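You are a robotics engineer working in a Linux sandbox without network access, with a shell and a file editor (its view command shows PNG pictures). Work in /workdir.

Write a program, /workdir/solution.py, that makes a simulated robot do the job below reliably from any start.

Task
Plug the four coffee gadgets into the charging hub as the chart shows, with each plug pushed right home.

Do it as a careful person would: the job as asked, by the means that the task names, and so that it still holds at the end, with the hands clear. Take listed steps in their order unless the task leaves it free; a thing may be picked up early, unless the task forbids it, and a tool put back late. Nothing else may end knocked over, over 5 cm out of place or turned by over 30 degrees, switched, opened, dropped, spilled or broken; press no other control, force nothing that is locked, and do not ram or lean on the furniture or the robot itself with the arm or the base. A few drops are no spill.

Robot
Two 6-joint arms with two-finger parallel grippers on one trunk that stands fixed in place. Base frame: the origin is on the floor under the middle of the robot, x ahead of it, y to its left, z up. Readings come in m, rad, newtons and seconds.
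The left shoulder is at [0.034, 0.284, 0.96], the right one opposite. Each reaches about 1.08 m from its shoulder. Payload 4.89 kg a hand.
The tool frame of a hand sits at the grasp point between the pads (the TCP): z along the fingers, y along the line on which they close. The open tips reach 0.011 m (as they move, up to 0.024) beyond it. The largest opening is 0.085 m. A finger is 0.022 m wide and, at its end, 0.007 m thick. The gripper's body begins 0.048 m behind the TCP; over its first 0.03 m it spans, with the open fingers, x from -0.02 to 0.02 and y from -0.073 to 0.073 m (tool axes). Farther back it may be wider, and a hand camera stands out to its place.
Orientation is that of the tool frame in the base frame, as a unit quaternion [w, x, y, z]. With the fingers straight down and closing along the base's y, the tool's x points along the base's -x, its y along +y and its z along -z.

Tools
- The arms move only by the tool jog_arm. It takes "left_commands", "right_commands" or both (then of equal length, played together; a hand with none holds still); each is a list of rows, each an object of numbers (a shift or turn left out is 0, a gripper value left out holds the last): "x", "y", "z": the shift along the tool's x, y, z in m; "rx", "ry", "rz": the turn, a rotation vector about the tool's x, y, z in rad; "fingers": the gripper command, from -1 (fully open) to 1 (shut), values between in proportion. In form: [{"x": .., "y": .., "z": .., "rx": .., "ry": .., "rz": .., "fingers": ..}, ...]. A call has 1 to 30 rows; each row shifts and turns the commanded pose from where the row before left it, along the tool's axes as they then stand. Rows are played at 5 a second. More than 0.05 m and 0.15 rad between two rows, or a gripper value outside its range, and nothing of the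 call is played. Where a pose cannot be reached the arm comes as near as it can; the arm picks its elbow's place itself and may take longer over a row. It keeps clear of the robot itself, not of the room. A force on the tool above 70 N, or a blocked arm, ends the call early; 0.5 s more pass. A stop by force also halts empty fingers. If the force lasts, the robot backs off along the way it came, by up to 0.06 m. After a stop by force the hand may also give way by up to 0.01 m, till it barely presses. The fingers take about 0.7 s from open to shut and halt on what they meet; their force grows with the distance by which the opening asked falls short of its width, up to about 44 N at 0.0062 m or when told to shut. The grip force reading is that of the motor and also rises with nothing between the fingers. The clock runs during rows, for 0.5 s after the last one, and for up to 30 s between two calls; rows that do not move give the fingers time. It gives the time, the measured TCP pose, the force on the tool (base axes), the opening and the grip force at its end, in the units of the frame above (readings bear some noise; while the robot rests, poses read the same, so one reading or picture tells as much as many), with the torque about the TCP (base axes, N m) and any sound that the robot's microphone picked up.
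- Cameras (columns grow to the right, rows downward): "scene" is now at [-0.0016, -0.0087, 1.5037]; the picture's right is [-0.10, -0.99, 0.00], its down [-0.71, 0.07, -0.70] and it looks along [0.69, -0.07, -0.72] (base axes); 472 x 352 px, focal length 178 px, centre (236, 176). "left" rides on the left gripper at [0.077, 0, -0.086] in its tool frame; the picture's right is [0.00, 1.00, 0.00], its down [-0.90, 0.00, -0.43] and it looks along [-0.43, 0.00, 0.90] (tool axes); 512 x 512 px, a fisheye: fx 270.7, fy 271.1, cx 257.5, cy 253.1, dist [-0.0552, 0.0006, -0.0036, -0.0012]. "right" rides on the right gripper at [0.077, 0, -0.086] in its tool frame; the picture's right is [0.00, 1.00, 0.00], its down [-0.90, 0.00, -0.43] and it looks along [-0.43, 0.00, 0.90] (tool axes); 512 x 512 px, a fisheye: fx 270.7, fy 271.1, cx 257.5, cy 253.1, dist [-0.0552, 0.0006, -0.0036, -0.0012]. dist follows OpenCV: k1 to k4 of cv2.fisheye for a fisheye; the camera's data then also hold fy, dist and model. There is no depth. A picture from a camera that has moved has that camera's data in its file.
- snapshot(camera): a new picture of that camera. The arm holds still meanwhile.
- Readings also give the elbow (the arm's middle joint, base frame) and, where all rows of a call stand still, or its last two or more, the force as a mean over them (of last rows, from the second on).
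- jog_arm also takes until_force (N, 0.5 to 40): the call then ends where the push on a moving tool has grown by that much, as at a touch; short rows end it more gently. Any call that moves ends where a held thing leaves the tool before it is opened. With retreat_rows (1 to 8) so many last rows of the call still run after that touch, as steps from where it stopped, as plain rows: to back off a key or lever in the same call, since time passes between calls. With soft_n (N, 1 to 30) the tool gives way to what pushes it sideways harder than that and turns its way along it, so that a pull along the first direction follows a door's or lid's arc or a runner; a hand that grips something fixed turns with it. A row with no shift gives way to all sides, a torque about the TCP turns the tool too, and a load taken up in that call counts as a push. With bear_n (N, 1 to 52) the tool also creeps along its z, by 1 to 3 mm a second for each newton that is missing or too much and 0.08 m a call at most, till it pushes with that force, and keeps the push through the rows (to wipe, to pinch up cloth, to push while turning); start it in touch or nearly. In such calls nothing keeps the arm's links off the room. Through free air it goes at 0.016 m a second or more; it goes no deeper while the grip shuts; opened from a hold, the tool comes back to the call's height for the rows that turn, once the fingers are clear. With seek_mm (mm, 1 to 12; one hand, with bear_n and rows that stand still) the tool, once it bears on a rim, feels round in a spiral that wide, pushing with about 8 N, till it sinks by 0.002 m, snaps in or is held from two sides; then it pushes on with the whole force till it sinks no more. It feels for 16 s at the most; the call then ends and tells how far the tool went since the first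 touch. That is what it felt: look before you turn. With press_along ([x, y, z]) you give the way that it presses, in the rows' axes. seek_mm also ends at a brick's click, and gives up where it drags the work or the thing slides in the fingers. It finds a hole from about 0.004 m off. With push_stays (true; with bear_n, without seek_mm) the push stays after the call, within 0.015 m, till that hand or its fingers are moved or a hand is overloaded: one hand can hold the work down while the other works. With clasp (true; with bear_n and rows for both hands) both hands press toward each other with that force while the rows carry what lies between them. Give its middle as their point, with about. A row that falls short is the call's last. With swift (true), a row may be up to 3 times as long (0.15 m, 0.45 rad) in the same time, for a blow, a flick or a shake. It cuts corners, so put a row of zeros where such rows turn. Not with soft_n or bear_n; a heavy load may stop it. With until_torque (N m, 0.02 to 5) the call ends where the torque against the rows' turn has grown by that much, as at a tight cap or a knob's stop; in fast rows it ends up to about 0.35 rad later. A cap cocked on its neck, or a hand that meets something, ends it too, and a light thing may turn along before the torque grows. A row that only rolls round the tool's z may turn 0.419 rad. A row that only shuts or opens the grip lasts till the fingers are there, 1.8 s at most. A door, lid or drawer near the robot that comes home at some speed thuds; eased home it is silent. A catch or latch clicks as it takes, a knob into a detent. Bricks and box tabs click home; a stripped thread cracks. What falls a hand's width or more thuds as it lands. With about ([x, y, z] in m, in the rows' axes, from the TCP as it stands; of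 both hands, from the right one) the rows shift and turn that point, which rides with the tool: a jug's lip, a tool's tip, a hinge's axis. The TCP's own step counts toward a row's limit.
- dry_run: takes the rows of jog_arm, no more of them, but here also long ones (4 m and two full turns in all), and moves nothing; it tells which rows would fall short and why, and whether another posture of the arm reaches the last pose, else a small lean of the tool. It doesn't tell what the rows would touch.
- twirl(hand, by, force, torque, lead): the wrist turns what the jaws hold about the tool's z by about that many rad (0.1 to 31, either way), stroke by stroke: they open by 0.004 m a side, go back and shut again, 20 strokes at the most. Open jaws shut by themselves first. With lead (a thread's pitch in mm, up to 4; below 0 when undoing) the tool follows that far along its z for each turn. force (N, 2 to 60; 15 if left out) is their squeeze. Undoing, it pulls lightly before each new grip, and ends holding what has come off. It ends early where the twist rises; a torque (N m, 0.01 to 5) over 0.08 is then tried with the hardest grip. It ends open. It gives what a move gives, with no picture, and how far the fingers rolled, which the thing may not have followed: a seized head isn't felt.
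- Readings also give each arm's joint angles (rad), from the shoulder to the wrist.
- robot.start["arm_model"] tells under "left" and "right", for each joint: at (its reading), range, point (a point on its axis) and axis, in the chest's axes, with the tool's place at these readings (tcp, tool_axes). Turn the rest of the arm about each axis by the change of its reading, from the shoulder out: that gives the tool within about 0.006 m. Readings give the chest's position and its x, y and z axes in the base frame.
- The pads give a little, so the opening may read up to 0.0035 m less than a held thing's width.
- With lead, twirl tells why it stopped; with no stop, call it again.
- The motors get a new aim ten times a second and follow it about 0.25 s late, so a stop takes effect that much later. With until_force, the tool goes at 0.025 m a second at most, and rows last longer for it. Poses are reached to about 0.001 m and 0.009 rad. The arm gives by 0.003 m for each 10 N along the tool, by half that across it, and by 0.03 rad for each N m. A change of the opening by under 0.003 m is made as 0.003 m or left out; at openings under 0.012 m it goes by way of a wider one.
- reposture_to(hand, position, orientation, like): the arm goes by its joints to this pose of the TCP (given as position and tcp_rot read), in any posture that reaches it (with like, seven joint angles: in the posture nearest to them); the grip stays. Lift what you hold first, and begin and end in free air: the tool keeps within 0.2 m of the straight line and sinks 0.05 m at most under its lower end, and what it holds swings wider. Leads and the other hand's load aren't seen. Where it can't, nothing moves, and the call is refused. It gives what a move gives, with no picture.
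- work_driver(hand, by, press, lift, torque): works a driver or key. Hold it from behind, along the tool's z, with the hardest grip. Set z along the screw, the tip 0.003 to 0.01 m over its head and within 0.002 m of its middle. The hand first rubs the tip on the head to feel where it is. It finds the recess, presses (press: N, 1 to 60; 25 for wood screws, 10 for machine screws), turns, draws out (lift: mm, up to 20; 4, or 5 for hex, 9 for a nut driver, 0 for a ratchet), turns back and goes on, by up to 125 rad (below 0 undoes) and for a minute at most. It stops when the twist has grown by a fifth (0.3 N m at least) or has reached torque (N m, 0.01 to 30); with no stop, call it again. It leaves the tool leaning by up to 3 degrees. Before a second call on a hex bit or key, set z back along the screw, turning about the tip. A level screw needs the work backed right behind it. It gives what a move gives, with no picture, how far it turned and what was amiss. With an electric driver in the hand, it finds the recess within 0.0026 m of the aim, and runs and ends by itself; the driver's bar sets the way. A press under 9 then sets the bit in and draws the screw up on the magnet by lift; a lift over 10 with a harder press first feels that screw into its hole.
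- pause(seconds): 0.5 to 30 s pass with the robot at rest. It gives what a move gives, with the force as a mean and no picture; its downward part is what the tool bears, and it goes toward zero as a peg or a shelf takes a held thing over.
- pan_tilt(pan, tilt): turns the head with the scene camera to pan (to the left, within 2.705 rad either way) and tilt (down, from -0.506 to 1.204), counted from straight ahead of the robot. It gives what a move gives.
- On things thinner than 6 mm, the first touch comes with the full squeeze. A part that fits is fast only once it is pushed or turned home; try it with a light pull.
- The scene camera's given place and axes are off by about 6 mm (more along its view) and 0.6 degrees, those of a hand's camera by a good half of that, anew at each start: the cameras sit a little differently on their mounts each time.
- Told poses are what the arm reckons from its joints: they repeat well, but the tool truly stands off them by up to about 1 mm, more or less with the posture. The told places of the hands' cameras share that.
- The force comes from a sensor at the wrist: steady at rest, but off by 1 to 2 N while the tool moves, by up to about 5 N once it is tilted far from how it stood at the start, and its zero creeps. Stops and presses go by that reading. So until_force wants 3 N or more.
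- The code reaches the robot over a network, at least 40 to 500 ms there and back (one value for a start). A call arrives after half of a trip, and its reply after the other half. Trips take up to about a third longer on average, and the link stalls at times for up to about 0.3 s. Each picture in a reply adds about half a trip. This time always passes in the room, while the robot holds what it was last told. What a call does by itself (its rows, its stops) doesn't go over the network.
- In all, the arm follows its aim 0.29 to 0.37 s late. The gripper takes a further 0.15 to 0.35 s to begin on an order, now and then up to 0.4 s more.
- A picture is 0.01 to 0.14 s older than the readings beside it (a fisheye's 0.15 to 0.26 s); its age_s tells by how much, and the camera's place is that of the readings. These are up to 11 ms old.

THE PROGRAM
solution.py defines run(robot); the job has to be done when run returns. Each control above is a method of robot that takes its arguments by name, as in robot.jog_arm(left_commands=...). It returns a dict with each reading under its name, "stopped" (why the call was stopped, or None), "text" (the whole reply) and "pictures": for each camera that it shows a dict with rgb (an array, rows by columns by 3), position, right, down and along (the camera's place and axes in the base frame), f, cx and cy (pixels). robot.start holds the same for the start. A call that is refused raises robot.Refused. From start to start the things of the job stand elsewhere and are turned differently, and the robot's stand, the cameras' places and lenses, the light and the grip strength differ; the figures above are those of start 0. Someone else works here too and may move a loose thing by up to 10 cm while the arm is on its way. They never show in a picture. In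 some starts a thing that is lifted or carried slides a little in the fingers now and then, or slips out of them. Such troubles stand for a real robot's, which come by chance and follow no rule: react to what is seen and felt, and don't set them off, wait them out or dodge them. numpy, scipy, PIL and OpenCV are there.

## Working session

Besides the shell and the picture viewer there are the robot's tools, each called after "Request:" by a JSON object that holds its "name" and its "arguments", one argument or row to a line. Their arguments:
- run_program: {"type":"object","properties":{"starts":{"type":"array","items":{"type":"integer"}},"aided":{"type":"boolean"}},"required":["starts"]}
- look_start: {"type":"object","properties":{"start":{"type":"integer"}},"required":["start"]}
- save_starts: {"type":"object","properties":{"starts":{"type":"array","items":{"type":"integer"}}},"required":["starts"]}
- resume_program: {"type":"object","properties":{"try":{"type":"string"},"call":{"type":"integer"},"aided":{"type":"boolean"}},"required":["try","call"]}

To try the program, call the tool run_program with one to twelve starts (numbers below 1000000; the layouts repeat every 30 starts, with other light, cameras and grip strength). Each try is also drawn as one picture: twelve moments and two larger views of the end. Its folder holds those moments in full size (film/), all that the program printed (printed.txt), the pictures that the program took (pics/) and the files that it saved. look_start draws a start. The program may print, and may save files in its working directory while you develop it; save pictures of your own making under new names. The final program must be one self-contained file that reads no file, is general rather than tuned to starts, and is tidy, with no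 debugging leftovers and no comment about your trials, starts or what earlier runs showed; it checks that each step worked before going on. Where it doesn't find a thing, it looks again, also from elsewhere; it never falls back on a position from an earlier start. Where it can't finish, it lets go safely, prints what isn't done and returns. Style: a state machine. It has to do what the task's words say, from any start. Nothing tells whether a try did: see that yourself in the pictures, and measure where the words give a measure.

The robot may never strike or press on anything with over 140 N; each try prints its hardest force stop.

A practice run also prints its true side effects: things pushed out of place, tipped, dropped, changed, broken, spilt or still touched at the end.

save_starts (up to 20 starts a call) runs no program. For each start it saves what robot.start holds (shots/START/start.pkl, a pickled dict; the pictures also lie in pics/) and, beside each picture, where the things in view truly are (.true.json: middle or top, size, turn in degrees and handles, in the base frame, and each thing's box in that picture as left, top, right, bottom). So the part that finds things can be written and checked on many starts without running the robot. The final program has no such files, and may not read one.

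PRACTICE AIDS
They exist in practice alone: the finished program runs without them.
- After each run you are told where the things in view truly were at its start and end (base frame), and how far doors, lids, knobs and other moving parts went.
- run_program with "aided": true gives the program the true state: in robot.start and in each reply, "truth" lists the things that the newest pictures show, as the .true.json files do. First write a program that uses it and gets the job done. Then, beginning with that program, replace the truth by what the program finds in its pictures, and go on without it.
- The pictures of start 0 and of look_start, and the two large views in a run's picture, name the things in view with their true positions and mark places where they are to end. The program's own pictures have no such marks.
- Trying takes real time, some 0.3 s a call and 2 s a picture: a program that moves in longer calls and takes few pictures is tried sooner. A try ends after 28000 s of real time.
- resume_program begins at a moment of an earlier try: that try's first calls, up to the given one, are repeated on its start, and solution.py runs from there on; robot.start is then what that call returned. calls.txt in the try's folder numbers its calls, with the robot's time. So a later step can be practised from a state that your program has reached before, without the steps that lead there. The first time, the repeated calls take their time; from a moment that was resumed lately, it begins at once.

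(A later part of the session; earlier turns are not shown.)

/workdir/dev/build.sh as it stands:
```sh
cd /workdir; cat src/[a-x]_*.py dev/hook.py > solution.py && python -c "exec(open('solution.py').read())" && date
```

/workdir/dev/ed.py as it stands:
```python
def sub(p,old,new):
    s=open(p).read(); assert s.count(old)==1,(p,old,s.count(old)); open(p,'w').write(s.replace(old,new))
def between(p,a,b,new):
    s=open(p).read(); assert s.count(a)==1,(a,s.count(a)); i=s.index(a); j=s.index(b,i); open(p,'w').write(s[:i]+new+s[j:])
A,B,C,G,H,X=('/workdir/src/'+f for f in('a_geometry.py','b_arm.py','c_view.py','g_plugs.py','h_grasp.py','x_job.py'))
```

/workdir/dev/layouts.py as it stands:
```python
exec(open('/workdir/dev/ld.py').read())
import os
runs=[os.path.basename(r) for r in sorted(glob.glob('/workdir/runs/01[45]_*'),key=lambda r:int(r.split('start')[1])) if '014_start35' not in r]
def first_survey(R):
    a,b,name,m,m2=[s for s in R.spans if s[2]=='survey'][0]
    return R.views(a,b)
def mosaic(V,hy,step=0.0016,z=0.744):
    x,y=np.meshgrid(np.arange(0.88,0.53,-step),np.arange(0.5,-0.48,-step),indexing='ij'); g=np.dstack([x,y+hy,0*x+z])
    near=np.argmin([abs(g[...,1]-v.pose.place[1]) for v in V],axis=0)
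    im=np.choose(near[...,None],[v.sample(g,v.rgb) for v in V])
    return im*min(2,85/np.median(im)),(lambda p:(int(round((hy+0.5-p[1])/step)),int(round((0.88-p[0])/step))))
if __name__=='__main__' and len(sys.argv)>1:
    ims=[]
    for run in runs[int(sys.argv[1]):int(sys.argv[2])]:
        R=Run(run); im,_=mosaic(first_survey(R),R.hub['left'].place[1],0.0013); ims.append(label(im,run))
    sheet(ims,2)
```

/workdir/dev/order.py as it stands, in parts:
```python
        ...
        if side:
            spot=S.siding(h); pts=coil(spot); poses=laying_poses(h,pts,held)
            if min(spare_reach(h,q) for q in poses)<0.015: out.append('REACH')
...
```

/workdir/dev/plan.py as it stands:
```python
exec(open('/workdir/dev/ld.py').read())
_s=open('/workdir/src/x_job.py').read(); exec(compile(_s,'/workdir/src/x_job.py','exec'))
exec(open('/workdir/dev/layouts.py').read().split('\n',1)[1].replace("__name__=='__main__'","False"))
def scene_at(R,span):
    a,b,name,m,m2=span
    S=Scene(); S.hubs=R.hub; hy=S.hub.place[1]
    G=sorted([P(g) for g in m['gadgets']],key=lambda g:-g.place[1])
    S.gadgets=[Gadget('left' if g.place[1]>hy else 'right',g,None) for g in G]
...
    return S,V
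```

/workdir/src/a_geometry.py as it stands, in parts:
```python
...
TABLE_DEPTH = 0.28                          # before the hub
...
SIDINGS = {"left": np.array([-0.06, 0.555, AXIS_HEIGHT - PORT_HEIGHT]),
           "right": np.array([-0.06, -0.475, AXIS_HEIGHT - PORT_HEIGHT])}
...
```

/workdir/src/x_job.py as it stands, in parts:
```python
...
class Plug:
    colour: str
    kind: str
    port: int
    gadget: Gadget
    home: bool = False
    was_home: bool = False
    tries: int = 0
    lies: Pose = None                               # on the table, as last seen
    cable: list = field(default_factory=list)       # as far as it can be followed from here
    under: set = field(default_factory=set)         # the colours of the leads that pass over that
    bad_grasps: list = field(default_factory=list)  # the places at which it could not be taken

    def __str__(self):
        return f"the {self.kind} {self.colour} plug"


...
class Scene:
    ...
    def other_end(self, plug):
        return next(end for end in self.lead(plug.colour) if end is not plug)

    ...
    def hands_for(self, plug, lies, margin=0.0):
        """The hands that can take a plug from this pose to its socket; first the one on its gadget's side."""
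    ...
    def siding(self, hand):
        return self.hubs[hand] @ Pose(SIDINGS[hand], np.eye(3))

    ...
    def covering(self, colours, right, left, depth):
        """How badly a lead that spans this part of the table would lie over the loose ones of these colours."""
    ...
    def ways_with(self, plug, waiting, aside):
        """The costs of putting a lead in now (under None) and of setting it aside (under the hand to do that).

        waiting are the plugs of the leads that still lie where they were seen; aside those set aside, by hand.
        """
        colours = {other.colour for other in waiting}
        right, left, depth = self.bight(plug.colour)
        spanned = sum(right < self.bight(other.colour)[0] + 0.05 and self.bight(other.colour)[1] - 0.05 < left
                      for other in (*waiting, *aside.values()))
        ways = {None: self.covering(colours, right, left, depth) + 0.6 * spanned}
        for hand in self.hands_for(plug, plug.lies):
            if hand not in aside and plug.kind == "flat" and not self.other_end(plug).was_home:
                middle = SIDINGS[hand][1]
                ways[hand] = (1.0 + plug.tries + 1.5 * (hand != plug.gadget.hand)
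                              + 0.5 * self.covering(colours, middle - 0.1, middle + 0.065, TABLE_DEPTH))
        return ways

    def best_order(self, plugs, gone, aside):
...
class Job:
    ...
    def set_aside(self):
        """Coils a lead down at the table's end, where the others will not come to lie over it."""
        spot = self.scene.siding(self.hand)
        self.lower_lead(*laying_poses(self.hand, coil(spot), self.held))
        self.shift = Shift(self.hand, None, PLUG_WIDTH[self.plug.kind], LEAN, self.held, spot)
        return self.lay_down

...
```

```bash
cd /workdir && cat src/g_plugs.py
```

```text
# ---------------------------------------------------------------- the leads on the table

def plug_shade(kind, colour):
    def shade(forward, left):
        body = (np.abs(forward) < BODY_HALF + 0.0005) & (np.abs(left) < PLUG_WIDTH[kind] / 2 + 0.0008)
        tail = (forward < 0) & (np.abs(left) < 0.004) & (forward > -BODY_HALF - BOOT - 0.006)
        nose = (forward > 0) & (forward < BODY_HALF + NOSE) & (np.abs(left) < PLUG_WIDTH[kind] / 2 - 0.003)
        return np.select([body | tail, nose], [1.0, 0.6 if colour == "white" else 0.0])
    return shade


def patch(pose, forward, left):
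    """A level grid of 1 mm steps round a pose, as a picture with the pose's heading to the right."""
    along, across = np.meshgrid(np.arange(forward[0], forward[1] + 0.0005, 0.001),
                                np.arange(left[1], left[0] - 0.0005, -0.001))
    return pose.place + along[..., None] * ahead(pose.heading) + across[..., None] * leftward(pose.heading)


class TableMap:
    """Where a view shows each lead's colour on the table before the tray, in steps of 1 mm."""

    def __init__(self, view, hub, middle, half_size):
        self.view = view
        self.table = hub.place[2] - PORT_HEIGHT
        x, y = np.meshgrid(*(np.arange(-half, half, 0.001) for half in half_size))
        self.grid = np.dstack([middle[0] + x, middle[1] + y, np.full_like(x, self.table + 0.006)])
        rgb = view.sample(self.grid, view.rgb)
        forward, aside, _ = np.moveaxis(hub.inverse().apply(self.grid), 2, 0)
        seen = (forward < -TRAY_LIP) & (rgb.max(axis=2) > 12)
        on_table = seen & (forward > -TABLE_DEPTH) & (np.abs(aside) < TABLE_HALF_WIDTH)
        shows = {colour: (tint(rgb, colour) - 0.12) / 0.28 * seen for colour in HUES}
        pale = rgb.min(axis=2)
        pale = np.where(on_table, pale, np.median(pale))
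        around = cv2.medianBlur(np.clip(pale, 0, 255).astype(np.uint8), 51)
        contrast = np.maximum(cv2.dilate(pale, np.ones((21, 21), np.uint8)) - around, 0.7 * around + 15.0)
        shows["white"] = ((pale - around) / contrast - 0.2) / 0.6
        self.shows = {colour: np.clip(show, 0, 1).astype(np.float32) for colour, show in shows.items()}

    def at(self, image, points):
        return lookup(image, (points - self.grid[0, 0])[..., :2] / 0.001)

    def points(self, colour):
        """The places that show a colour, one for every 4 square mm."""
        return self.grid[::2, ::2][self.shows[colour][::2, ::2] > 0.5]

    def find_plugs(self, colour):
        """For each thick place of that colour: by kind of plug, the likeness and the pose."""
        show = self.shows[colour]
        bulk = cv2.GaussianBlur(show, (0, 0), 4.5)
        tops = (bulk > 0.55) & (bulk == cv2.dilate(bulk, np.ones((19, 19), np.uint8)))
        templates = {kind: drawn(plug_shade(kind, colour), 0.032, 0.015, 0.001, 0.001) for kind in PLUG_WIDTH}
        found = []
        for middle in self.grid[tops][np.argsort(-bulk[tops])[:8]]:
            middle[2] = self.table + AXIS_HEIGHT
            best = dict.fromkeys(templates, (-1.0, None))
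            for yaw in np.arange(-math.pi, math.pi, math.pi / 30):
                grid = patch(Pose(middle, attitude(yaw)), (-0.046, 0.046), (-0.022, 0.022))
                for kind, template in templates.items():
                    score, place = peak(match(self.at(show, grid), template), grid)
                    if score > best[kind][0]:
                        best[kind] = (score, Pose(place, attitude(yaw)))
            found.append(best)
        return found

    def trace(self, colour, plug):
        """Poses along the cable behind a plug, each facing the plug."""
        show = cv2.GaussianBlur(self.shows[colour], (0, 0), 1.2)
        bends = np.array([(first,) + 4 * (later,) for first in np.linspace(-0.6, 0.6, 25)
                          for later in np.linspace(-0.36, 0.36, 13)])
        place, yaw = plug.apply([-BODY_HALF - BOOT + 0.002, 0.0, 0.0]), plug.heading
        poses, lost = [], 0
        while lost < 8 and len(poses) < CABLE_LENGTH / TRACE_STEP:
            yaws = yaw + np.cumsum(bends, axis=1)
            paths = place - TRACE_STEP * np.cumsum(np.dstack([np.cos(yaws), np.sin(yaws), 0 * yaws]), axis=1)
            values = self.at(show, paths)
            best = np.argmax(values @ [1.0, 0.9, 0.7, 0.5, 0.4] - 0.7 * (bends ** 2).sum(axis=1))
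            place, yaw = paths[best, 0], yaws[best, 0]
            poses.append(Pose(place, attitude(yaws[best, :2].mean())))
            lost = lost + 1 if values[best, 0] < 0.25 else 0
        return poses[:len(poses) - lost]

    def crossings(self, colour, cable):
        """The colours of the other leads that pass over a traced cable."""
        if len(cable) < 2:
            return set()
        places = np.array([pose.place for pose in cable])
        points = np.linspace(places[:-1], places[1:], 4, endpoint=False)
        own = self.at(self.shows[colour], points)
        return {other for other, show in self.shows.items() if (self.at(show, points) - own).max() > 0.5}

    def centred(self, colour, pose):
        """The pose moved sideways onto the cable or plug of that colour, or None if none is near."""
        grid = patch(pose, (-0.006, 0.006), (-0.011, 0.011))
        weights = self.at(self.shows[colour], grid)
        if weights.sum() < 25:
            return None
        middle = np.average(grid.reshape(-1, 3), axis=0, weights=weights.ravel())
        return pose.shifted((middle - pose.place) @ pose.axes[:, 1] * pose.axes[:, 1])


def likeness(kinds):
    """How much a find of TableMap.find_plugs looks like a plug of either kind."""
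    return max(score for score, _ in kinds.values())


def shows_plug(view, colour, socket):
    """Whether a view shows a plug's body of that colour before a socket."""
    rgb = view.sample(patch(socket, (-0.024, -0.008), (-0.002, 0.002)), view.rgb)
    if colour == "white":
        return np.median(rgb.min(axis=2)) > 1.3 * np.median(view.grey)
    return np.median(tint(rgb, colour)) > 0.16


# ---------------------------------------------------------------- a plug's exact pose

def plug_edges(kind, colour, eye):
    """The edges of a plug that an eye sees, as pairs of points in the plug's frame."""
    corners = [(1, 1), (-1, 1), (-1, -1), (1, -1)] if kind == "flat" else [
        (1, 0.41), (0.41, 1), (-0.41, 1), (-1, 0.41), (-1, -0.41), (-0.41, -1), (0.41, -1), (1, -0.41)]
    outline = np.array(corners) * [PLUG_WIDTH[kind] / 2, PLUG_HEIGHT[kind] / 2]
    following = np.roll(outline, -1, axis=0)
    outward = (following - outline) @ [[0, -1], [1, 0]]
    faces_eye = ((eye[1:] - outline) * outward).sum(axis=1) > 0
    edges = [(np.r_[-BODY_HALF, corner], np.r_[BODY_HALF, corner])
             for corner in outline[faces_eye != np.roll(faces_eye, 1)]]
    pale_nose = (kind, colour) == ("flat", "white")
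    for end in (-BODY_HALF,) if pale_nose else (-BODY_HALF, BODY_HALF):
        visible = faces_eye | (eye[0] / end > 1)
        edges += [(np.r_[end, a], np.r_[end, b]) for a, b in zip(outline[visible], following[visible])]
    if pale_nose:
        edges += 2 * [([BODY_HALF + NOSE, 0.0055, 0.002], [BODY_HALF + NOSE, -0.0055, 0.002])]
        edges += 2 * [(np.r_[BODY_HALF, corner], np.r_[BODY_HALF, corner * [0.7, 1.0]]) for corner in outline[:2]]
    return np.array(edges)


def edge_strength(view, image, edges, places, axes):
    """How sharply the image changes across the edges, for each of many poses."""
    ends = view.project(np.einsum("nij,ekj->neki", axes, edges) + places[:, None, None])
    along = ends[:, :, 1] - ends[:, :, 0]
    length = np.linalg.norm(along, axis=-1)
    across = 0.7 * along[..., None, ::-1] * [1, -1] / (length[..., None, None] + 1e-9)
    points = ends[:, :, :1] + np.linspace(0.1, 0.9, 9)[:, None] * along[:, :, None]
    first, second = (lookup(image, (points + side * across).reshape(len(places), -1, 2)) for side in (1, -1))
    change = np.abs((first - second).reshape(points.shape[:3]).mean(axis=2))
    weight = length.mean(axis=0)
    return np.log1p(change / 4.0) @ weight / weight.sum()


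def fit_plug(views, kind, colour, guess, spread):
    """The plug's pose near a guess at which its edges stand out best.

    spread tells how far the guess may be off, along and about each of the plug's axes.
    """
    evidence = [(view, chroma(view.rgb, colour), plug_edges(kind, colour, guess.inverse().apply(view.pose.place)))
                for view in views]
    random = np.random.default_rng(0)
    mean, scatter = np.zeros(6), 1.5 * np.eye(6)
    for _ in range(16):
        trials = random.multivariate_normal(mean, scatter, 600)
        places = guess.apply((trials * spread)[:, :3])
        axes = guess.axes @ Rotation.from_rotvec((trials * spread)[:, 3:]).as_matrix()
        strength = np.mean([edge_strength(*each, places, axes) for each in evidence], axis=0)
        best = np.argsort(0.015 * (trials ** 2).sum(axis=1) - strength)[:40]
        mean = trials[best].mean(axis=0)
        scatter = 0.7 * np.cov(trials[best].T) + 0.3 * scatter
    change = mean * spread
    return guess @ Pose(change[:3], Rotation.from_rotvec(change[3:]).as_matrix())
```

```bash
cd /workdir && python - <<'E'
exec(open('dev/ed.py').read())
sub(X,"    was_home: bool = False\n","    was_home: bool = False\n    was_set_aside: bool = False\n")
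sub(X,"""        for hand in self.hands_for(plug, plug.lies):
            if hand not in aside and plug.kind == "flat" and not self.other_end(plug).was_home:
                middle = SIDINGS[hand][1]
                ways[hand] = (1.0 + plug.tries + 1.5 * (hand != plug.gadget.hand)
                              + 0.5 * self.covering(colours, middle - 0.1, middle + 0.065, TABLE_DEPTH))
        return ways
""","""        if plug.kind == "round" or plug.was_set_aside or self.other_end(plug).was_home:
            return ways
        for hand in self.hands_for(plug, plug.lies):
            if hand not in aside:
                middle = SIDINGS[hand][1]
                ways[hand] = (1.0 + plug.tries + 1.5 * (hand != plug.gadget.hand)
                              + 0.5 * self.covering(colours, middle - 0.1, middle + 0.065, TABLE_DEPTH))
        return ways
""")
sub(X,"""        spot = self.scene.siding(self.hand)
""","""        spot = self.scene.siding(self.hand)
        self.plug.was_set_aside = True
""")
s=open('dev/order.py').read().replace("spot=S.siding(h);","p.was_set_aside=True; spot=S.siding(h);"); open('dev/order.py','w').write(s)
E
bash dev/build.sh; python dev/order.py 0 9 12 1 4 5 6 7 10 13 14 15 2>&1 | tail -14
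```

```text
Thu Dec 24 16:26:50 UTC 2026
0 ['w^l', 'rr', 'gr', 'bl', 'wl'] 1.1
9 ['w^l', 'rr', 'gr', 'bl', 'wl'] 1.3
12 ['w^l', 'rr', 'gr', 'b!l', 'wl'] 1.3
1 ['w^l', 'rr', 'gr', 'bl', 'wl'] 1.6
4 ['w^l', 'rr', 'gr', 'bl', 'wl'] 1.2
5 ['w^l', 'rr', 'gl', 'bl', 'wl'] 1.1
6 ['w^l', 'rr', 'gl', 'bl', 'wl'] 1.0
7 ['w^l', 'rr', 'gr', 'bl', 'wl'] 1.3
10 ['g^r', 'bl', 'wl', 'rr', 'gr'] 1.1
13 ['g^r', 'bl', 'wl', 'rr', 'gr'] 1.3
14 ['g^r', 'bl', 'wl', 'rr', 'gr'] 1.3
15 ['w^l', 'rr', 'gl', 'bl', 'wl'] 0.9
```

Request:
{"name": "run_program", "arguments": {
  "starts": [120,129,132,121,124,125,126,127,130,133,134,135]
}}

```text
start 120: the program ran to its end; ended at 873 s after 355 calls; force stops 0; side effects: none; picture: runs/021_start120/film.png
truly, at the start (base frame, m): white lead middle [0.666, -0.045, 0.742]; flat white plug middle [0.785, -0.021, 0.745], turned -97.0 degrees; round white plug middle [0.775, -0.1, 0.746], turned -97.0 degrees; blue lead middle [0.663, 0.27, 0.744]; flat blue plug middle [0.773, 0.328, 0.745], turned -80.0 degrees; round blue plug middle [0.784, 0.247, 0.746], turned -84.0 degrees; red lead middle [0.636, -0.336, 0.742]; flat red plug middle [0.748, -0.285, 0.745], turned -85.0 degrees; round red plug middle [0.755, -0.365, 0.746], turned -85.0 degrees; green lead middle [0.697, 0.173, 0.742]; flat green plug middle [0.819, 0.172, 0.745], turned -109.0 degrees; round green plug middle [0.793, 0.097, 0.746], turned -109.0 degrees; bean grinder middle [0.897, -0.339, 0.86], turned -85.0 degrees; mug warmer middle [0.916, -0.198, 0.787], turned -86.0 degrees; coffee scale middle [0.908, 0.193, 0.788], turned -83.0 degrees; milk frother middle [0.912, 0.351, 0.885], turned -96.0 degrees
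truly, at the end (base frame, m): white lead middle [0.75, 0.235, 0.768]; flat white plug middle [0.851, 0.066, 0.785], turned -90.0 degrees; round white plug middle [0.852, 0.352, 0.784], turned 90.0 degrees; blue lead middle [0.738, 0.131, 0.774]; flat blue plug middle [0.851, 0.022, 0.785], turned -90.0 degrees; round blue plug middle [0.852, 0.193, 0.783], turned 90.0 degrees; red lead middle [0.737, -0.107, 0.756]; flat red plug middle [0.851, -0.022, 0.784], turned -90.0 degrees; round red plug middle [0.852, -0.198, 0.783], turned -90.0 degrees; green lead middle [0.743, -0.201, 0.757]; flat green plug middle [0.851, -0.066, 0.785], turned -90.0 degrees; bean grinder middle [0.923, -0.342, 0.861], turned -90.0 degrees; milk frother middle [0.923, 0.352, 0.885], turned -90.0 degrees
All eight plugs are home.
fw^l fr rr fg rg fb rb fw rw real 1790

start 129: the program ran to its end; ended at 828 s after 361 calls; force stops 0; side effects: none; picture: runs/021_start129/film.png
truly, at the start (base frame, m): white lead middle [0.672, -0.154, 0.743]; flat white plug middle [0.754, -0.061, 0.745], turned -64.0 degrees; round white plug middle [0.789, -0.133, 0.746], turned -63.0 degrees; blue lead middle [0.684, 0.355, 0.743]; flat blue plug middle [0.794, 0.411, 0.745], turned -82.0 degrees; round blue plug middle [0.803, 0.33, 0.746], turned -81.0 degrees; red lead middle [0.699, -0.204, 0.742]; flat red plug middle [0.817, -0.176, 0.745], turned -95.0 degrees; round red plug middle [0.809, -0.256, 0.746], turned -95.0 degrees; green lead middle [0.685, 0.19, 0.743]; flat green plug middle [0.804, 0.172, 0.745], turned -118.0 degrees; round green plug middle [0.768, 0.1, 0.746], turned -117.0 degrees; bean grinder middle [0.897, -0.361, 0.86], turned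 -94.0 degrees; milk frother middle [0.915, 0.319, 0.885], turned -94.0 degrees; mug warmer middle [0.905, -0.197, 0.787], turned -86.0 degrees; coffee scale middle [0.905, 0.177, 0.788], turned -86.0 degrees
truly, at the end (base frame, m): white lead middle [0.745, 0.22, 0.77]; flat white plug middle [0.851, 0.066, 0.785], turned -90.0 degrees; round white plug middle [0.852, 0.32, 0.783], turned 90.0 degrees; blue lead middle [0.737, 0.099, 0.76]; flat blue plug middle [0.851, 0.022, 0.785], turned 90.0 degrees; round blue plug middle [0.852, 0.185, 0.783], turned 90.0 degrees; red lead middle [0.737, -0.107, 0.756]; flat red plug middle [0.851, -0.022, 0.785], turned -90.0 degrees; round red plug middle [0.852, -0.198, 0.783], turned -90.0 degrees; green lead middle [0.745, -0.209, 0.758]; flat green plug middle [0.851, -0.066, 0.785], turned -90.0 degrees; bean grinder middle [0.923, -0.359, 0.861], turned -90.0 degrees; milk frother middle [0.923, 0.32, 0.885], turned -90.0 degrees
All eight plugs are home.
fw^l fr rr fg rg fb rb fw rw real 1770

start 132: the program ran to its end; ended at 850 s after 390 calls; force stops 0; side effects: none; picture: runs/021_start132/film.png
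truly, at the start (base frame, m): white lead middle [0.678, -0.026, 0.742]; flat white plug middle [0.789, 0.025, 0.745], turned -84.0 degrees; round white plug middle [0.797, -0.055, 0.746], turned -84.0 degrees; blue lead middle [0.664, 0.36, 0.743]; flat blue plug middle [0.777, 0.416, 0.745], turned -83.0 degrees; round blue plug middle [0.774, 0.332, 0.746], turned -76.0 degrees; red lead middle [0.602, -0.308, 0.74]; flat red plug middle [0.72, -0.279, 0.745], turned -95.0 degrees; round red plug middle [0.713, -0.359, 0.746], turned -95.0 degrees; green lead middle [0.695, 0.187, 0.744]; flat green plug middle [0.821, 0.196, 0.745], turned -100.0 degrees; round green plug middle [0.798, 0.122, 0.746], turned -107.0 degrees; milk frother middle [0.916, 0.332, 0.885], turned -85.0 degrees; coffee scale middle [0.902, 0.18, 0.787], turned -89.0 degrees
truly, at the end (base frame, m): white lead middle [0.746, 0.227, 0.767]; flat white plug middle [0.85, 0.066, 0.784], turned -90.0 degrees; round white plug middle [0.852, 0.331, 0.783], turned 90.0 degrees; blue lead middle [0.738, 0.098, 0.76]; flat blue plug middle [0.851, 0.022, 0.785], turned 90.0 degrees; round blue plug middle [0.852, 0.179, 0.783], turned 90.0 degrees; red lead middle [0.737, -0.107, 0.756]; flat red plug middle [0.851, -0.022, 0.785], turned -90.0 degrees; round red plug middle [0.852, -0.198, 0.783], turned -90.0 degrees; green lead middle [0.744, -0.204, 0.756]; flat green plug middle [0.851, -0.066, 0.785], turned -90.0 degrees; bean grinder middle [0.923, -0.349, 0.861], turned -90.0 degrees; milk frother middle [0.923, 0.331, 0.885], turned -90.0 degrees
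All eight plugs are home.
fw^l fr rr fg [185 pick: the right hand fell short of its goal] ~fg fg rg fb rb fw rw real 1822

start 121: the program ran to its end; ended at 721 s after 361 calls; force stops 0; side effects: none; picture: runs/021_start121/film.png
truly, at the start (base frame, m): white lead middle [0.644, 0.059, 0.744]; flat white plug middle [0.761, 0.023, 0.746], turned -127.0 degrees; round white plug middle [0.714, -0.041, 0.746], turned -126.0 degrees; blue lead middle [0.636, 0.238, 0.743]; flat blue plug middle [0.737, 0.308, 0.745], turned -74.0 degrees; round blue plug middle [0.757, 0.23, 0.747], turned -73.0 degrees; red lead middle [0.614, -0.234, 0.741]; flat red plug middle [0.736, -0.248, 0.745], turned -116.0 degrees; round red plug middle [0.701, -0.32, 0.746], turned -116.0 degrees; green lead middle [0.681, 0.121, 0.743]; flat green plug middle [0.796, 0.164, 0.745], turned -88.0 degrees; round green plug middle [0.798, 0.085, 0.746], turned -89.0 degrees; bean grinder middle [0.902, -0.351, 0.861], turned -86.0 degrees; mug warmer middle [0.9, -0.208, 0.787], turned -96.0 degrees; coffee scale middle [0.915, 0.204, 0.788], turned -87.0 degrees
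truly, at the end (base frame, m): white lead middle [0.748, 0.231, 0.769]; flat white plug middle [0.851, 0.066, 0.785], turned -90.0 degrees; round white plug middle [0.852, 0.341, 0.783], turned 90.0 degrees; blue lead middle [0.738, 0.11, 0.759]; flat blue plug middle [0.851, 0.022, 0.784], turned 90.0 degrees; round blue plug middle [0.852, 0.203, 0.783], turned 90.0 degrees; red lead middle [0.738, -0.116, 0.756]; flat red plug middle [0.851, -0.022, 0.785], turned -90.0 degrees; round red plug middle [0.852, -0.216, 0.783], turned -90.0 degrees; green lead middle [0.744, -0.206, 0.757]; flat green plug middle [0.851, -0.066, 0.785], turned -90.0 degrees; bean grinder middle [0.923, -0.351, 0.861], turned -90.0 degrees; milk frother middle [0.923, 0.34, 0.885], turned -90.0 degrees
All eight plugs are home.
fw^l fr rr fg rg fb rb fw rw real 1626

start 124: the program ran to its end; ended at 789 s after 360 calls; force stops 0; side effects: none; picture: runs/021_start124/film.png
truly, at the start (base frame, m): white lead middle [0.662, 0.021, 0.744]; flat white plug middle [0.774, 0.071, 0.745], turned -84.0 degrees; round white plug middle [0.78, -0.009, 0.746], turned -86.0 degrees; blue lead middle [0.585, 0.406, 0.738]; flat blue plug middle [0.705, 0.389, 0.745], turned -117.0 degrees; round blue plug middle [0.67, 0.318, 0.746], turned -117.0 degrees; red lead middle [0.573, -0.312, 0.733]; flat red plug middle [0.67, -0.24, 0.746], turned -74.0 degrees; round red plug middle [0.693, -0.315, 0.746], turned -73.0 degrees; green lead middle [0.637, 0.154, 0.742]; flat green plug middle [0.739, 0.222, 0.745], turned -75.0 degrees; round green plug middle [0.759, 0.145, 0.746], turned -75.0 degrees; milk frother middle [0.896, 0.406, 0.884], turned -92.0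 degrees; bean grinder middle [0.921, -0.282, 0.861], turned -89.0 degrees; mug warmer middle [0.911, -0.149, 0.787], turned -88.0 degrees; coffee scale middle [0.922, 0.25, 0.788], turned -90.0 degrees
truly, at the end (base frame, m): white lead middle [0.75, 0.287, 0.767]; flat white plug middle [0.851, 0.116, 0.785], turned -90.0 degrees; round white plug middle [0.852, 0.407, 0.783], turned 90.0 degrees; blue lead middle [0.738, 0.185, 0.774]; flat blue plug middle [0.851, 0.072, 0.785], turned -90.0 degrees; round blue plug middle [0.852, 0.25, 0.783], turned 90.0 degrees; red lead middle [0.737, -0.058, 0.757]; flat red plug middle [0.851, 0.028, 0.785], turned -90.0 degrees; round red plug middle [0.852, -0.15, 0.783], turned -90.0 degrees; green lead middle [0.742, -0.146, 0.757]; flat green plug middle [0.851, -0.016, 0.785], turned -90.0 degrees; round green plug middle [0.852, -0.282, 0.783], turned -90.0 degrees; milk frother middle [0.923, 0.407, 0.885], turned -90.0 degrees; bean grinder middle [0.923, -0.282, 0.861], turned -90.0 degrees
All eight plugs are home.
fw^l fr rr fg rg fb rb fw rw real 1702

start 125: the program ran to its end; ended at 762 s after 354 calls; force stops 0; side effects: none; picture: runs/021_start125/film.png
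truly, at the start (base frame, m): white lead middle [0.643, -0.012, 0.742]; flat white plug middle [0.726, 0.077, 0.745], turned -62.0 degrees; round white plug middle [0.763, 0.007, 0.746], turned -62.0 degrees; blue lead middle [0.59, 0.424, 0.737]; flat blue plug middle [0.704, 0.466, 0.745], turned -89.0 degrees; round blue plug middle [0.706, 0.387, 0.746], turned -89.0 degrees; red lead middle [0.673, -0.293, 0.742]; flat red plug middle [0.766, -0.213, 0.745], turned -68.0 degrees; round red plug middle [0.796, -0.287, 0.746], turned -68.0 degrees; green lead middle [0.692, 0.261, 0.742]; flat green plug middle [0.807, 0.303, 0.745], turned -89.0 degrees; round green plug middle [0.809, 0.223, 0.746], turned -89.0 degrees; bean grinder middle [0.89, -0.227, 0.86], turned -90.0 degrees
truly, at the end (base frame, m): white lead middle [0.749, 0.334, 0.767]; flat white plug middle [0.851, 0.166, 0.785], turned -90.0 degrees; round white plug middle [0.852, 0.447, 0.783], turned 90.0 degrees; blue lead middle [0.738, 0.234, 0.774]; flat blue plug middle [0.851, 0.122, 0.785], turned -90.0 degrees; round blue plug middle [0.852, 0.298, 0.783], turned 90.0 degrees; red lead middle [0.737, -0.003, 0.757]; flat red plug middle [0.851, 0.078, 0.785], turned -90.0 degrees; round red plug middle [0.852, -0.091, 0.783], turned -90.0 degrees; green lead middle [0.741, -0.094, 0.757]; flat green plug middle [0.851, 0.034, 0.785], turned -90.0 degrees; round green plug middle [0.852, -0.226, 0.783], turned -90.0 degrees; milk frother middle [0.923, 0.447, 0.885], turned -90.0 degrees
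All eight plugs are home.
fw^l fr rr fg rg fb rb fw rw real 1643

start 126: the program ran to its end; ended at 856 s after 379 calls; force stops 0; side effects: none; picture: runs/021_start126/film.png
truly, at the start (base frame, m): white lead middle [0.685, 0.15, 0.742]; flat white plug middle [0.804, 0.123, 0.745], turned -122.0 degrees; round white plug middle [0.762, 0.055, 0.746], turned -122.0 degrees; blue lead middle [0.657, 0.434, 0.742]; flat blue plug middle [0.779, 0.425, 0.745], turned -113.0 degrees; round blue plug middle [0.748, 0.352, 0.746], turned -113.0 degrees; red lead middle [0.635, -0.251, 0.742]; flat red plug middle [0.723, -0.167, 0.745], turned -66.0 degrees; round red plug middle [0.756, -0.24, 0.746], turned -66.0 degrees; green lead middle [0.652, 0.252, 0.743]; flat green plug middle [0.766, 0.295, 0.745], turned -88.0 degrees; round green plug middle [0.768, 0.214, 0.746], turned -89.0 degrees; milk frother middle [0.903, 0.448, 0.885], turned -87.0 degrees; coffee scale middle [0.898, 0.305, 0.787], turned -91.0 degrees; mug warmer middle [0.903, -0.106, 0.787], turned -93.0 degrees; bean grinder middle [0.911, -0.255, 0.861], turned -86.0 degrees
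truly, at the end (base frame, m): white lead middle [0.749, 0.334, 0.768]; flat white plug middle [0.851, 0.166, 0.785], turned -90.0 degrees; round white plug middle [0.852, 0.45, 0.783], turned 90.0 degrees; blue lead middle [0.739, 0.238, 0.774]; flat blue plug middle [0.851, 0.122, 0.785], turned -90.0 degrees; round blue plug middle [0.852, 0.306, 0.783], turned 90.0 degrees; red lead middle [0.737, -0.011, 0.756]; flat red plug middle [0.851, 0.078, 0.785], turned -90.0 degrees; round red plug middle [0.852, -0.107, 0.783], turned -90.0 degrees; green lead middle [0.745, -0.108, 0.756]; flat green plug middle [0.851, 0.034, 0.785], turned -90.0 degrees; round green plug middle [0.852, -0.256, 0.783], turned -89.0 degrees; milk frother middle [0.923, 0.45, 0.885], turned -90.0 degrees; bean grinder middle [0.923, -0.256, 0.861], turned -90.0 degrees
All eight plugs are home.
fw^l [108 lift_clear: the left hand's move was stopped in row 7 (left hand): the held thing ] fw^l fr rr fg rg fb rb fw rw real 1851

start 127: the program ran to its end; ended at 809 s after 354 calls; force stops 0; side effects: none; picture: runs/021_start127/film.png
truly, at the start (base frame, m): white lead middle [0.689, -0.067, 0.743]; round white plug middle [0.804, -0.118, 0.746], turned -99.0 degrees; blue lead middle [0.64, 0.337, 0.742]; flat blue plug middle [0.758, 0.368, 0.745], turned -94.0 degrees; round blue plug middle [0.752, 0.288, 0.746], turned -95.0 degrees; red lead middle [0.647, -0.236, 0.742]; flat red plug middle [0.758, -0.192, 0.745], turned -88.0 degrees; round red plug middle [0.766, -0.27, 0.746], turned -89.0 degrees; green lead middle [0.642, 0.151, 0.742]; flat green plug middle [0.763, 0.17, 0.745], turned -100.0 degrees; round green plug middle [0.748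, 0.092, 0.746], turned -100.0 degrees; bean grinder middle [0.909, -0.343, 0.861], turned -87.0 degrees; mug warmer middle [0.916, -0.194, 0.787], turned -87.0 degrees
truly, at the end (base frame, m): white lead middle [0.747, 0.227, 0.769]; flat white plug middle [0.851, 0.066, 0.785], turned -90.0 degrees; round white plug middle [0.852, 0.335, 0.783], turned 90.0 degrees; blue lead middle [0.738, 0.132, 0.774]; flat blue plug middle [0.851, 0.022, 0.785], turned -90.0 degrees; round blue plug middle [0.852, 0.196, 0.783], turned 90.0 degrees; red lead middle [0.737, -0.105, 0.756]; flat red plug middle [0.851, -0.022, 0.785], turned -90.0 degrees; round red plug middle [0.852, -0.194, 0.782], turned -90.0 degrees; green lead middle [0.743, -0.203, 0.757]; flat green plug middle [0.851, -0.066, 0.785], turned -90.0 degrees; bean grinder middle [0.923, -0.344, 0.861], turned -90.0 degrees; milk frother middle [0.923, 0.335, 0.885], turned -90.0 degrees
All eight plugs are home.
fw^l fr rr fg rg fb rb fw rw real 1832

start 130: the program ran to its end; ended at 737 s after 355 calls; force stops 0; side effects: none; picture: runs/021_start130/film.png
truly, at the start (base frame, m): white lead middle [0.667, -0.196, 0.742]; flat white plug middle [0.746, -0.103, 0.745], turned -60.0 degrees; round white plug middle [0.787, -0.172, 0.746], turned -60.0 degrees; blue lead middle [0.664, 0.353, 0.742]; flat blue plug middle [0.786, 0.35, 0.745], turned -111.0 degrees; round blue plug middle [0.758, 0.275, 0.746], turned -111.0 degrees; red lead middle [0.672, -0.38, 0.742]; flat red plug middle [0.751, -0.287, 0.745], turned -60.0 degrees; round red plug middle [0.792, -0.355, 0.746], turned -60.0 degrees; green lead middle [0.692, 0.054, 0.742]; flat green plug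 middle [0.77, 0.147, 0.745], turned -59.0 degrees; round green plug middle [0.811, 0.079, 0.746], turned -59.0 degrees; coffee scale middle [0.914, 0.205, 0.788], turned -86.0 degrees; milk frother middle [0.916, 0.358, 0.885], turned -91.0 degrees; bean grinder middle [0.919, -0.344, 0.861], turned -90.0 degrees; mug warmer middle [0.904, -0.178, 0.787], turned -90.0 degrees
truly, at the end (base frame, m): white lead middle [0.75, 0.237, 0.768]; flat white plug middle [0.851, 0.066, 0.785], turned -90.0 degrees; round white plug middle [0.852, 0.357, 0.783], turned 91.0 degrees; blue lead middle [0.739, 0.138, 0.775]; flat blue plug middle [0.851, 0.022, 0.785], turned -90.0 degrees; round blue plug middle [0.852, 0.205, 0.784], turned 90.0 degrees; red lead middle [0.736, -0.099, 0.757]; flat red plug middle [0.851, -0.022, 0.785], turned -90.0 degrees; round red plug middle [0.852, -0.178, 0.783], turned -90.0 degrees; green lead middle [0.743, -0.203, 0.757]; flat green plug middle [0.851, -0.066, 0.785], turned -89.0 degrees; bean grinder middle [0.923, -0.344, 0.861], turned -90.0 degrees; milk frother middle [0.923, 0.358, 0.885], turned -90.0 degrees
All eight plugs are home.
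fg^r fb rb fw rw fr rr fg rg real 1634

start 133: the program ran to its end; ended at 805 s after 350 calls; force stops 0; side effects: none; picture: runs/021_start133/film.png
truly, at the start (base frame, m): white lead middle [0.694, -0.212, 0.743]; flat white plug middle [0.805, -0.132, 0.745], turned -74.0 degrees; round white plug middle [0.806, -0.227, 0.747], turned -73.0 degrees; blue lead middle [0.617, 0.208, 0.742]; flat blue plug middle [0.709, 0.288, 0.745], turned -68.0 degrees; round blue plug middle [0.74, 0.214, 0.746], turned -68.0 degrees; red lead middle [0.7, -0.308, 0.742]; flat red plug middle [0.815, -0.346, 0.745], turned -132.0 degrees; round red plug middle [0.767, -0.411, 0.746], turned -127.0 degrees; green lead middle [0.65, 0.014, 0.742]; flat green plug middle [0.757, 0.073, 0.745], turned -80.0 degrees; round green plug middle [0.77, -0.006, 0.746], turned -80.0 degrees
truly, at the end (base frame, m): white lead middle [0.749, 0.234, 0.769]; flat white plug middle [0.851, 0.066, 0.785], turned -90.0 degrees; round white plug middle [0.852, 0.348, 0.783], turned 90.0 degrees; blue lead middle [0.737, 0.123, 0.775]; flat blue plug middle [0.851, 0.022, 0.785], turned -90.0 degrees; round blue plug middle [0.852, 0.181, 0.783], turned 90.0 degrees; red lead middle [0.737, -0.109, 0.757]; flat red plug middle [0.851, -0.022, 0.785], turned -90.0 degrees; round red plug middle [0.852, -0.201, 0.783], turned -90.0 degrees; green lead middle [0.743, -0.203, 0.757]; flat green plug middle [0.851, -0.066, 0.785], turned -90.0 degrees; bean grinder middle [0.923, -0.346, 0.861], turned -90.0 degrees; milk frother middle [0.923, 0.348, 0.885], turned -90.0 degrees
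All eight plugs are home.
fg^r fb rb fw rw fr rr fg rg real 1767

start 134: the program ran to its end; ended at 883 s after 358 calls; force stops 0; side effects: none; picture: runs/021_start134/film.png
truly, at the start (base frame, m): white lead middle [0.673, -0.176, 0.742]; flat white plug middle [0.779, -0.123, 0.745], turned -84.0 degrees; round white plug middle [0.795, -0.201, 0.746], turned -82.0 degrees; blue lead middle [0.692, 0.208, 0.742]; flat blue plug middle [0.774, 0.298, 0.745], turned -61.0 degrees; round blue plug middle [0.812, 0.228, 0.746], turned -61.0 degrees; red lead middle [0.646, -0.272, 0.744]; flat red plug middle [0.768, -0.273, 0.746], turned -110.0 degrees; round red plug middle [0.741, -0.353, 0.746], turned -112.0 degrees; green lead middle [0.649, 0.062, 0.744]; flat green plug middle [0.768, 0.044, 0.745], turned -119.0 degrees; round green plug middle [0.733, -0.028, 0.746], turned -117.0 degrees; bean grinder middle [0.918, -0.385, 0.861], turned -93.0 degrees; mug warmer middle [0.895, -0.254, 0.786], turned -93.0 degrees; coffee scale middle [0.896, 0.143, 0.787], turned -94.0 degrees
truly, at the end (base frame, m): white lead middle [0.747, 0.176, 0.768]; flat white plug middle [0.851, 0.016, 0.785], turned -90.0 degrees; round white plug middle [0.852, 0.281, 0.783], turned 90.0 degrees; blue lead middle [0.738, 0.083, 0.774]; flat blue plug middle [0.851, -0.028, 0.784], turned -90.0 degrees; round blue plug middle [0.852, 0.145, 0.783], turned 90.0 degrees; red lead middle [0.737, -0.159, 0.756]; flat red plug middle [0.851, -0.072, 0.785], turned -90.0 degrees; round red plug middle [0.852, -0.253, 0.782], turned -91.0 degrees; green lead middle [0.742, -0.248, 0.757]; flat green plug middle [0.851, -0.116, 0.785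], turned -90.0 degrees; round green plug middle [0.852, -0.385, 0.783], turned -90.0 degrees; bean grinder middle [0.923, -0.385, 0.861], turned -90.0 degrees
All eight plugs are home.
fg^r fb rb fw rw fr rr fg rg real 1850

start 135: the program ran to its end; ended at 808 s after 393 calls; force stops 0; side effects: none; picture: runs/021_start135/film.png
truly, at the start (base frame, m): white lead middle [0.692, -0.051, 0.742]; flat white plug middle [0.764, 0.047, 0.745], turned -55.0 degrees; round white plug middle [0.809, -0.018, 0.746], turned -55.0 degrees; blue lead middle [0.61, 0.316, 0.741]; flat blue plug middle [0.721, 0.366, 0.745], turned -84.0 degrees; round blue plug middle [0.729, 0.288, 0.746], turned -85.0 degrees; red lead middle [0.677, -0.356, 0.742]; flat red plug middle [0.777, -0.286, 0.745], turned -74.0 degrees; round red plug middle [0.799, -0.362, 0.746], turned -74.0 degrees; green lead middle [0.705, 0.195, 0.742]; flat green plug middle [0.809, 0.253, 0.745], turned -83.0 degrees; round green plug middle [0.825, 0.174, 0.746], turned -80.0 degrees; coffee scale middle [0.898, 0.238, 0.787], turned -85.0 degrees; milk frother middle [0.919, 0.375, 0.885], turned -94.0 degrees
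truly, at the end (base frame, m): white lead middle [0.746, 0.273, 0.769]; flat white plug middle [0.851, 0.116, 0.785], turned -90.0 degrees; round white plug middle [0.852, 0.375, 0.783], turned 90.0 degrees; blue lead middle [0.736, 0.174, 0.774]; flat blue plug middle [0.851, 0.072, 0.785], turned -90.0 degrees; round blue plug middle [0.852, 0.235, 0.784], turned 91.0 degrees; red lead middle [0.737, -0.047, 0.757]; flat red plug middle [0.851, 0.028, 0.785], turned -90.0 degrees; round red plug middle [0.852, -0.128, 0.783], turned -90.0 degrees; green lead middle [0.744, -0.156, 0.757]; flat green plug middle [0.851, -0.016, 0.785], turned -90.0 degrees; bean grinder middle [0.923, -0.303, 0.861], turned -90.0 degrees; milk frother middle [0.923, 0.375, 0.885], turned -90.0 degrees
All eight plugs are home.
fw^l fr rr fg [187 lift_clear: the left hand's move was stopped in row 17 (left hand): the held thing] fg rg ~fb fb rb fw rw real 1834
```

```bash
cd /workdir && cat dev/story.py | head -40; cat dev/plan.py | head -30; sed -n 176,190p runs/021_start132/calls.txt | cut -c1-400
```

```text
exec(open('/workdir/dev/ld.py').read())
def mosaic(V,hy,step,z=0.746,half=0.66):
    x,y=np.meshgrid(np.arange(0.90,0.53,-step),np.arange(half,-half,-step),indexing='ij'); g=np.dstack([x,y+hy,0*x+z])
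    near=np.argmin([abs(g[...,1]-v.pose.place[1]) for v in V],axis=0)
    im=np.choose(near[...,None],[v.sample(g,v.rgb) for v in V])
    return np.ascontiguousarray(im*min(2,85/np.median(im))),(lambda p:(int(round((hy+half-p[1])/step)),int(round((0.90-p[0])/step))))
def story(run,first=0,last=99,step=0.0026):
    R=Run(run); hy=R.hub['left'].place[1]; ims=[]
    idx=[i for i,s in enumerate(R.spans) if s[2]=='survey']
    for n,i in enumerate(idx):
        if not first<=n<last: continue
        a,b,name,m,m2=R.spans[i]; V=R.views(a,b)
        if len(V)<3: continue
        im,px=mosaic(V,hy,step); t=f'{run[9:]}.{n} @{a}'
        nxt=R.spans[i+2] if i+2<len(R.spans) else None
        if nxt and nxt[2] in('pick','catch'):
            m=nxt[3]; t+=f" {nxt[2]} {m['plug'][0][0]}{m['plug'][1][0]} {m['hand'][0]}"; L=P(m['lies'])
            cv2.line(im,px(L.apply([0.026,0,0])),px(L.apply([0.045,0,0])),(255,0,255),1)
            if m['shift']:
                h,w,l,s=m['shift']; s=P(s); cv2.circle(im,px(h[0]),6,(255,0,255),1)
                cv2.arrowedLine(im,px(s.apply([-0.023,0,0])),px(s.apply([0.023,0,0])),(255,255,0),1,tipLength=.3)
        notes=[s[3]['note'] for s in R.spans[i+1:(idx[n+1] if n+1<len(idx) else None)] if s[3].get('note')]
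        if notes: t+=' ! '+notes[0][-26:]
        ims.append(label(im,t))
    return ims
if __name__=='__main__':
    ims=[]; step=0.0026; cols=3
    for arg in sys.argv[1:]:
        if arg=='-z': step=0.00175; cols=2; continue
        run,*r=arg.split(':'); ims+=story(run,*map(int,r),step=step)
    sheet(ims,cols)
exec(open('/workdir/dev/ld.py').read())
_s=open('/workdir/src/x_job.py').read(); exec(compile(_s,'/workdir/src/x_job.py','exec'))
exec(open('/workdir/dev/layouts.py').read().split('\n',1)[1].replace("__name__=='__main__'","False"))
def scene_at(R,span):
    a,b,name,m,m2=span
    S=Scene(); S.hubs=R.hub; hy=S.hub.place[1]
    G=sorted([P(g) for g in m['gadgets']],key=lambda g:-g.place[1])
    S.gadgets=[Gadget('left' if g.place[1]>hy else 'right',g,None) for g in G]
    S.plugs=[Plug(c,k,i,S.gadgets[i],home=(k,c) in m["home"],was_home=(k,c) in m["home"]) for i,c in enumerate(['white','blue','red','green']) for k in PLUG_WIDTH]
    V=R.views(a,b); S.maps=[TableMap(v,R.hub[v.hand],v.pose.place,(0.18,0.36)) for v in V]; S.update(S.maps)
    return S,V
176 359.8 s snapshot
177 362.5 s jog_arm
178 365.7 s jog_arm
179 365.9 s snapshot
180 368.8 s jog_arm
181 369.0 s snapshot
182 372.9 s jog_arm
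183 377.8 s jog_arm
184 378.1 s snapshot
185 379.4 s jog_arm
186 380.9 s jog_arm
187 383.5 s jog_arm
188 386.3 s jog_arm
189 386.6 s snapshot
190 389.4 s jog_arm
```

```bash
cd /workdir && python dev/why.py 021 2>&1 | tail -20; python dev/story.py 021_start132 021_start135 2>&1 | tail
```

```text
021_start132 196 the flat green plug ['right', 'left'] -0.10 [-0.04  0.2  -0.04] {'white': np.float64(0.0), 'red': np.float64(0.0), 'green': np.float64(0.0), 'blue': np.float64(0.0)} 0
021_start135 255 the flat blue plug ['left'] 0.10 [-0.14  0.32 -0.04] {'white': np.float64(48.0), 'red': np.float64(48.0), 'green': np.float64(48.0), 'blue': np.float64(48.0)} 48
```

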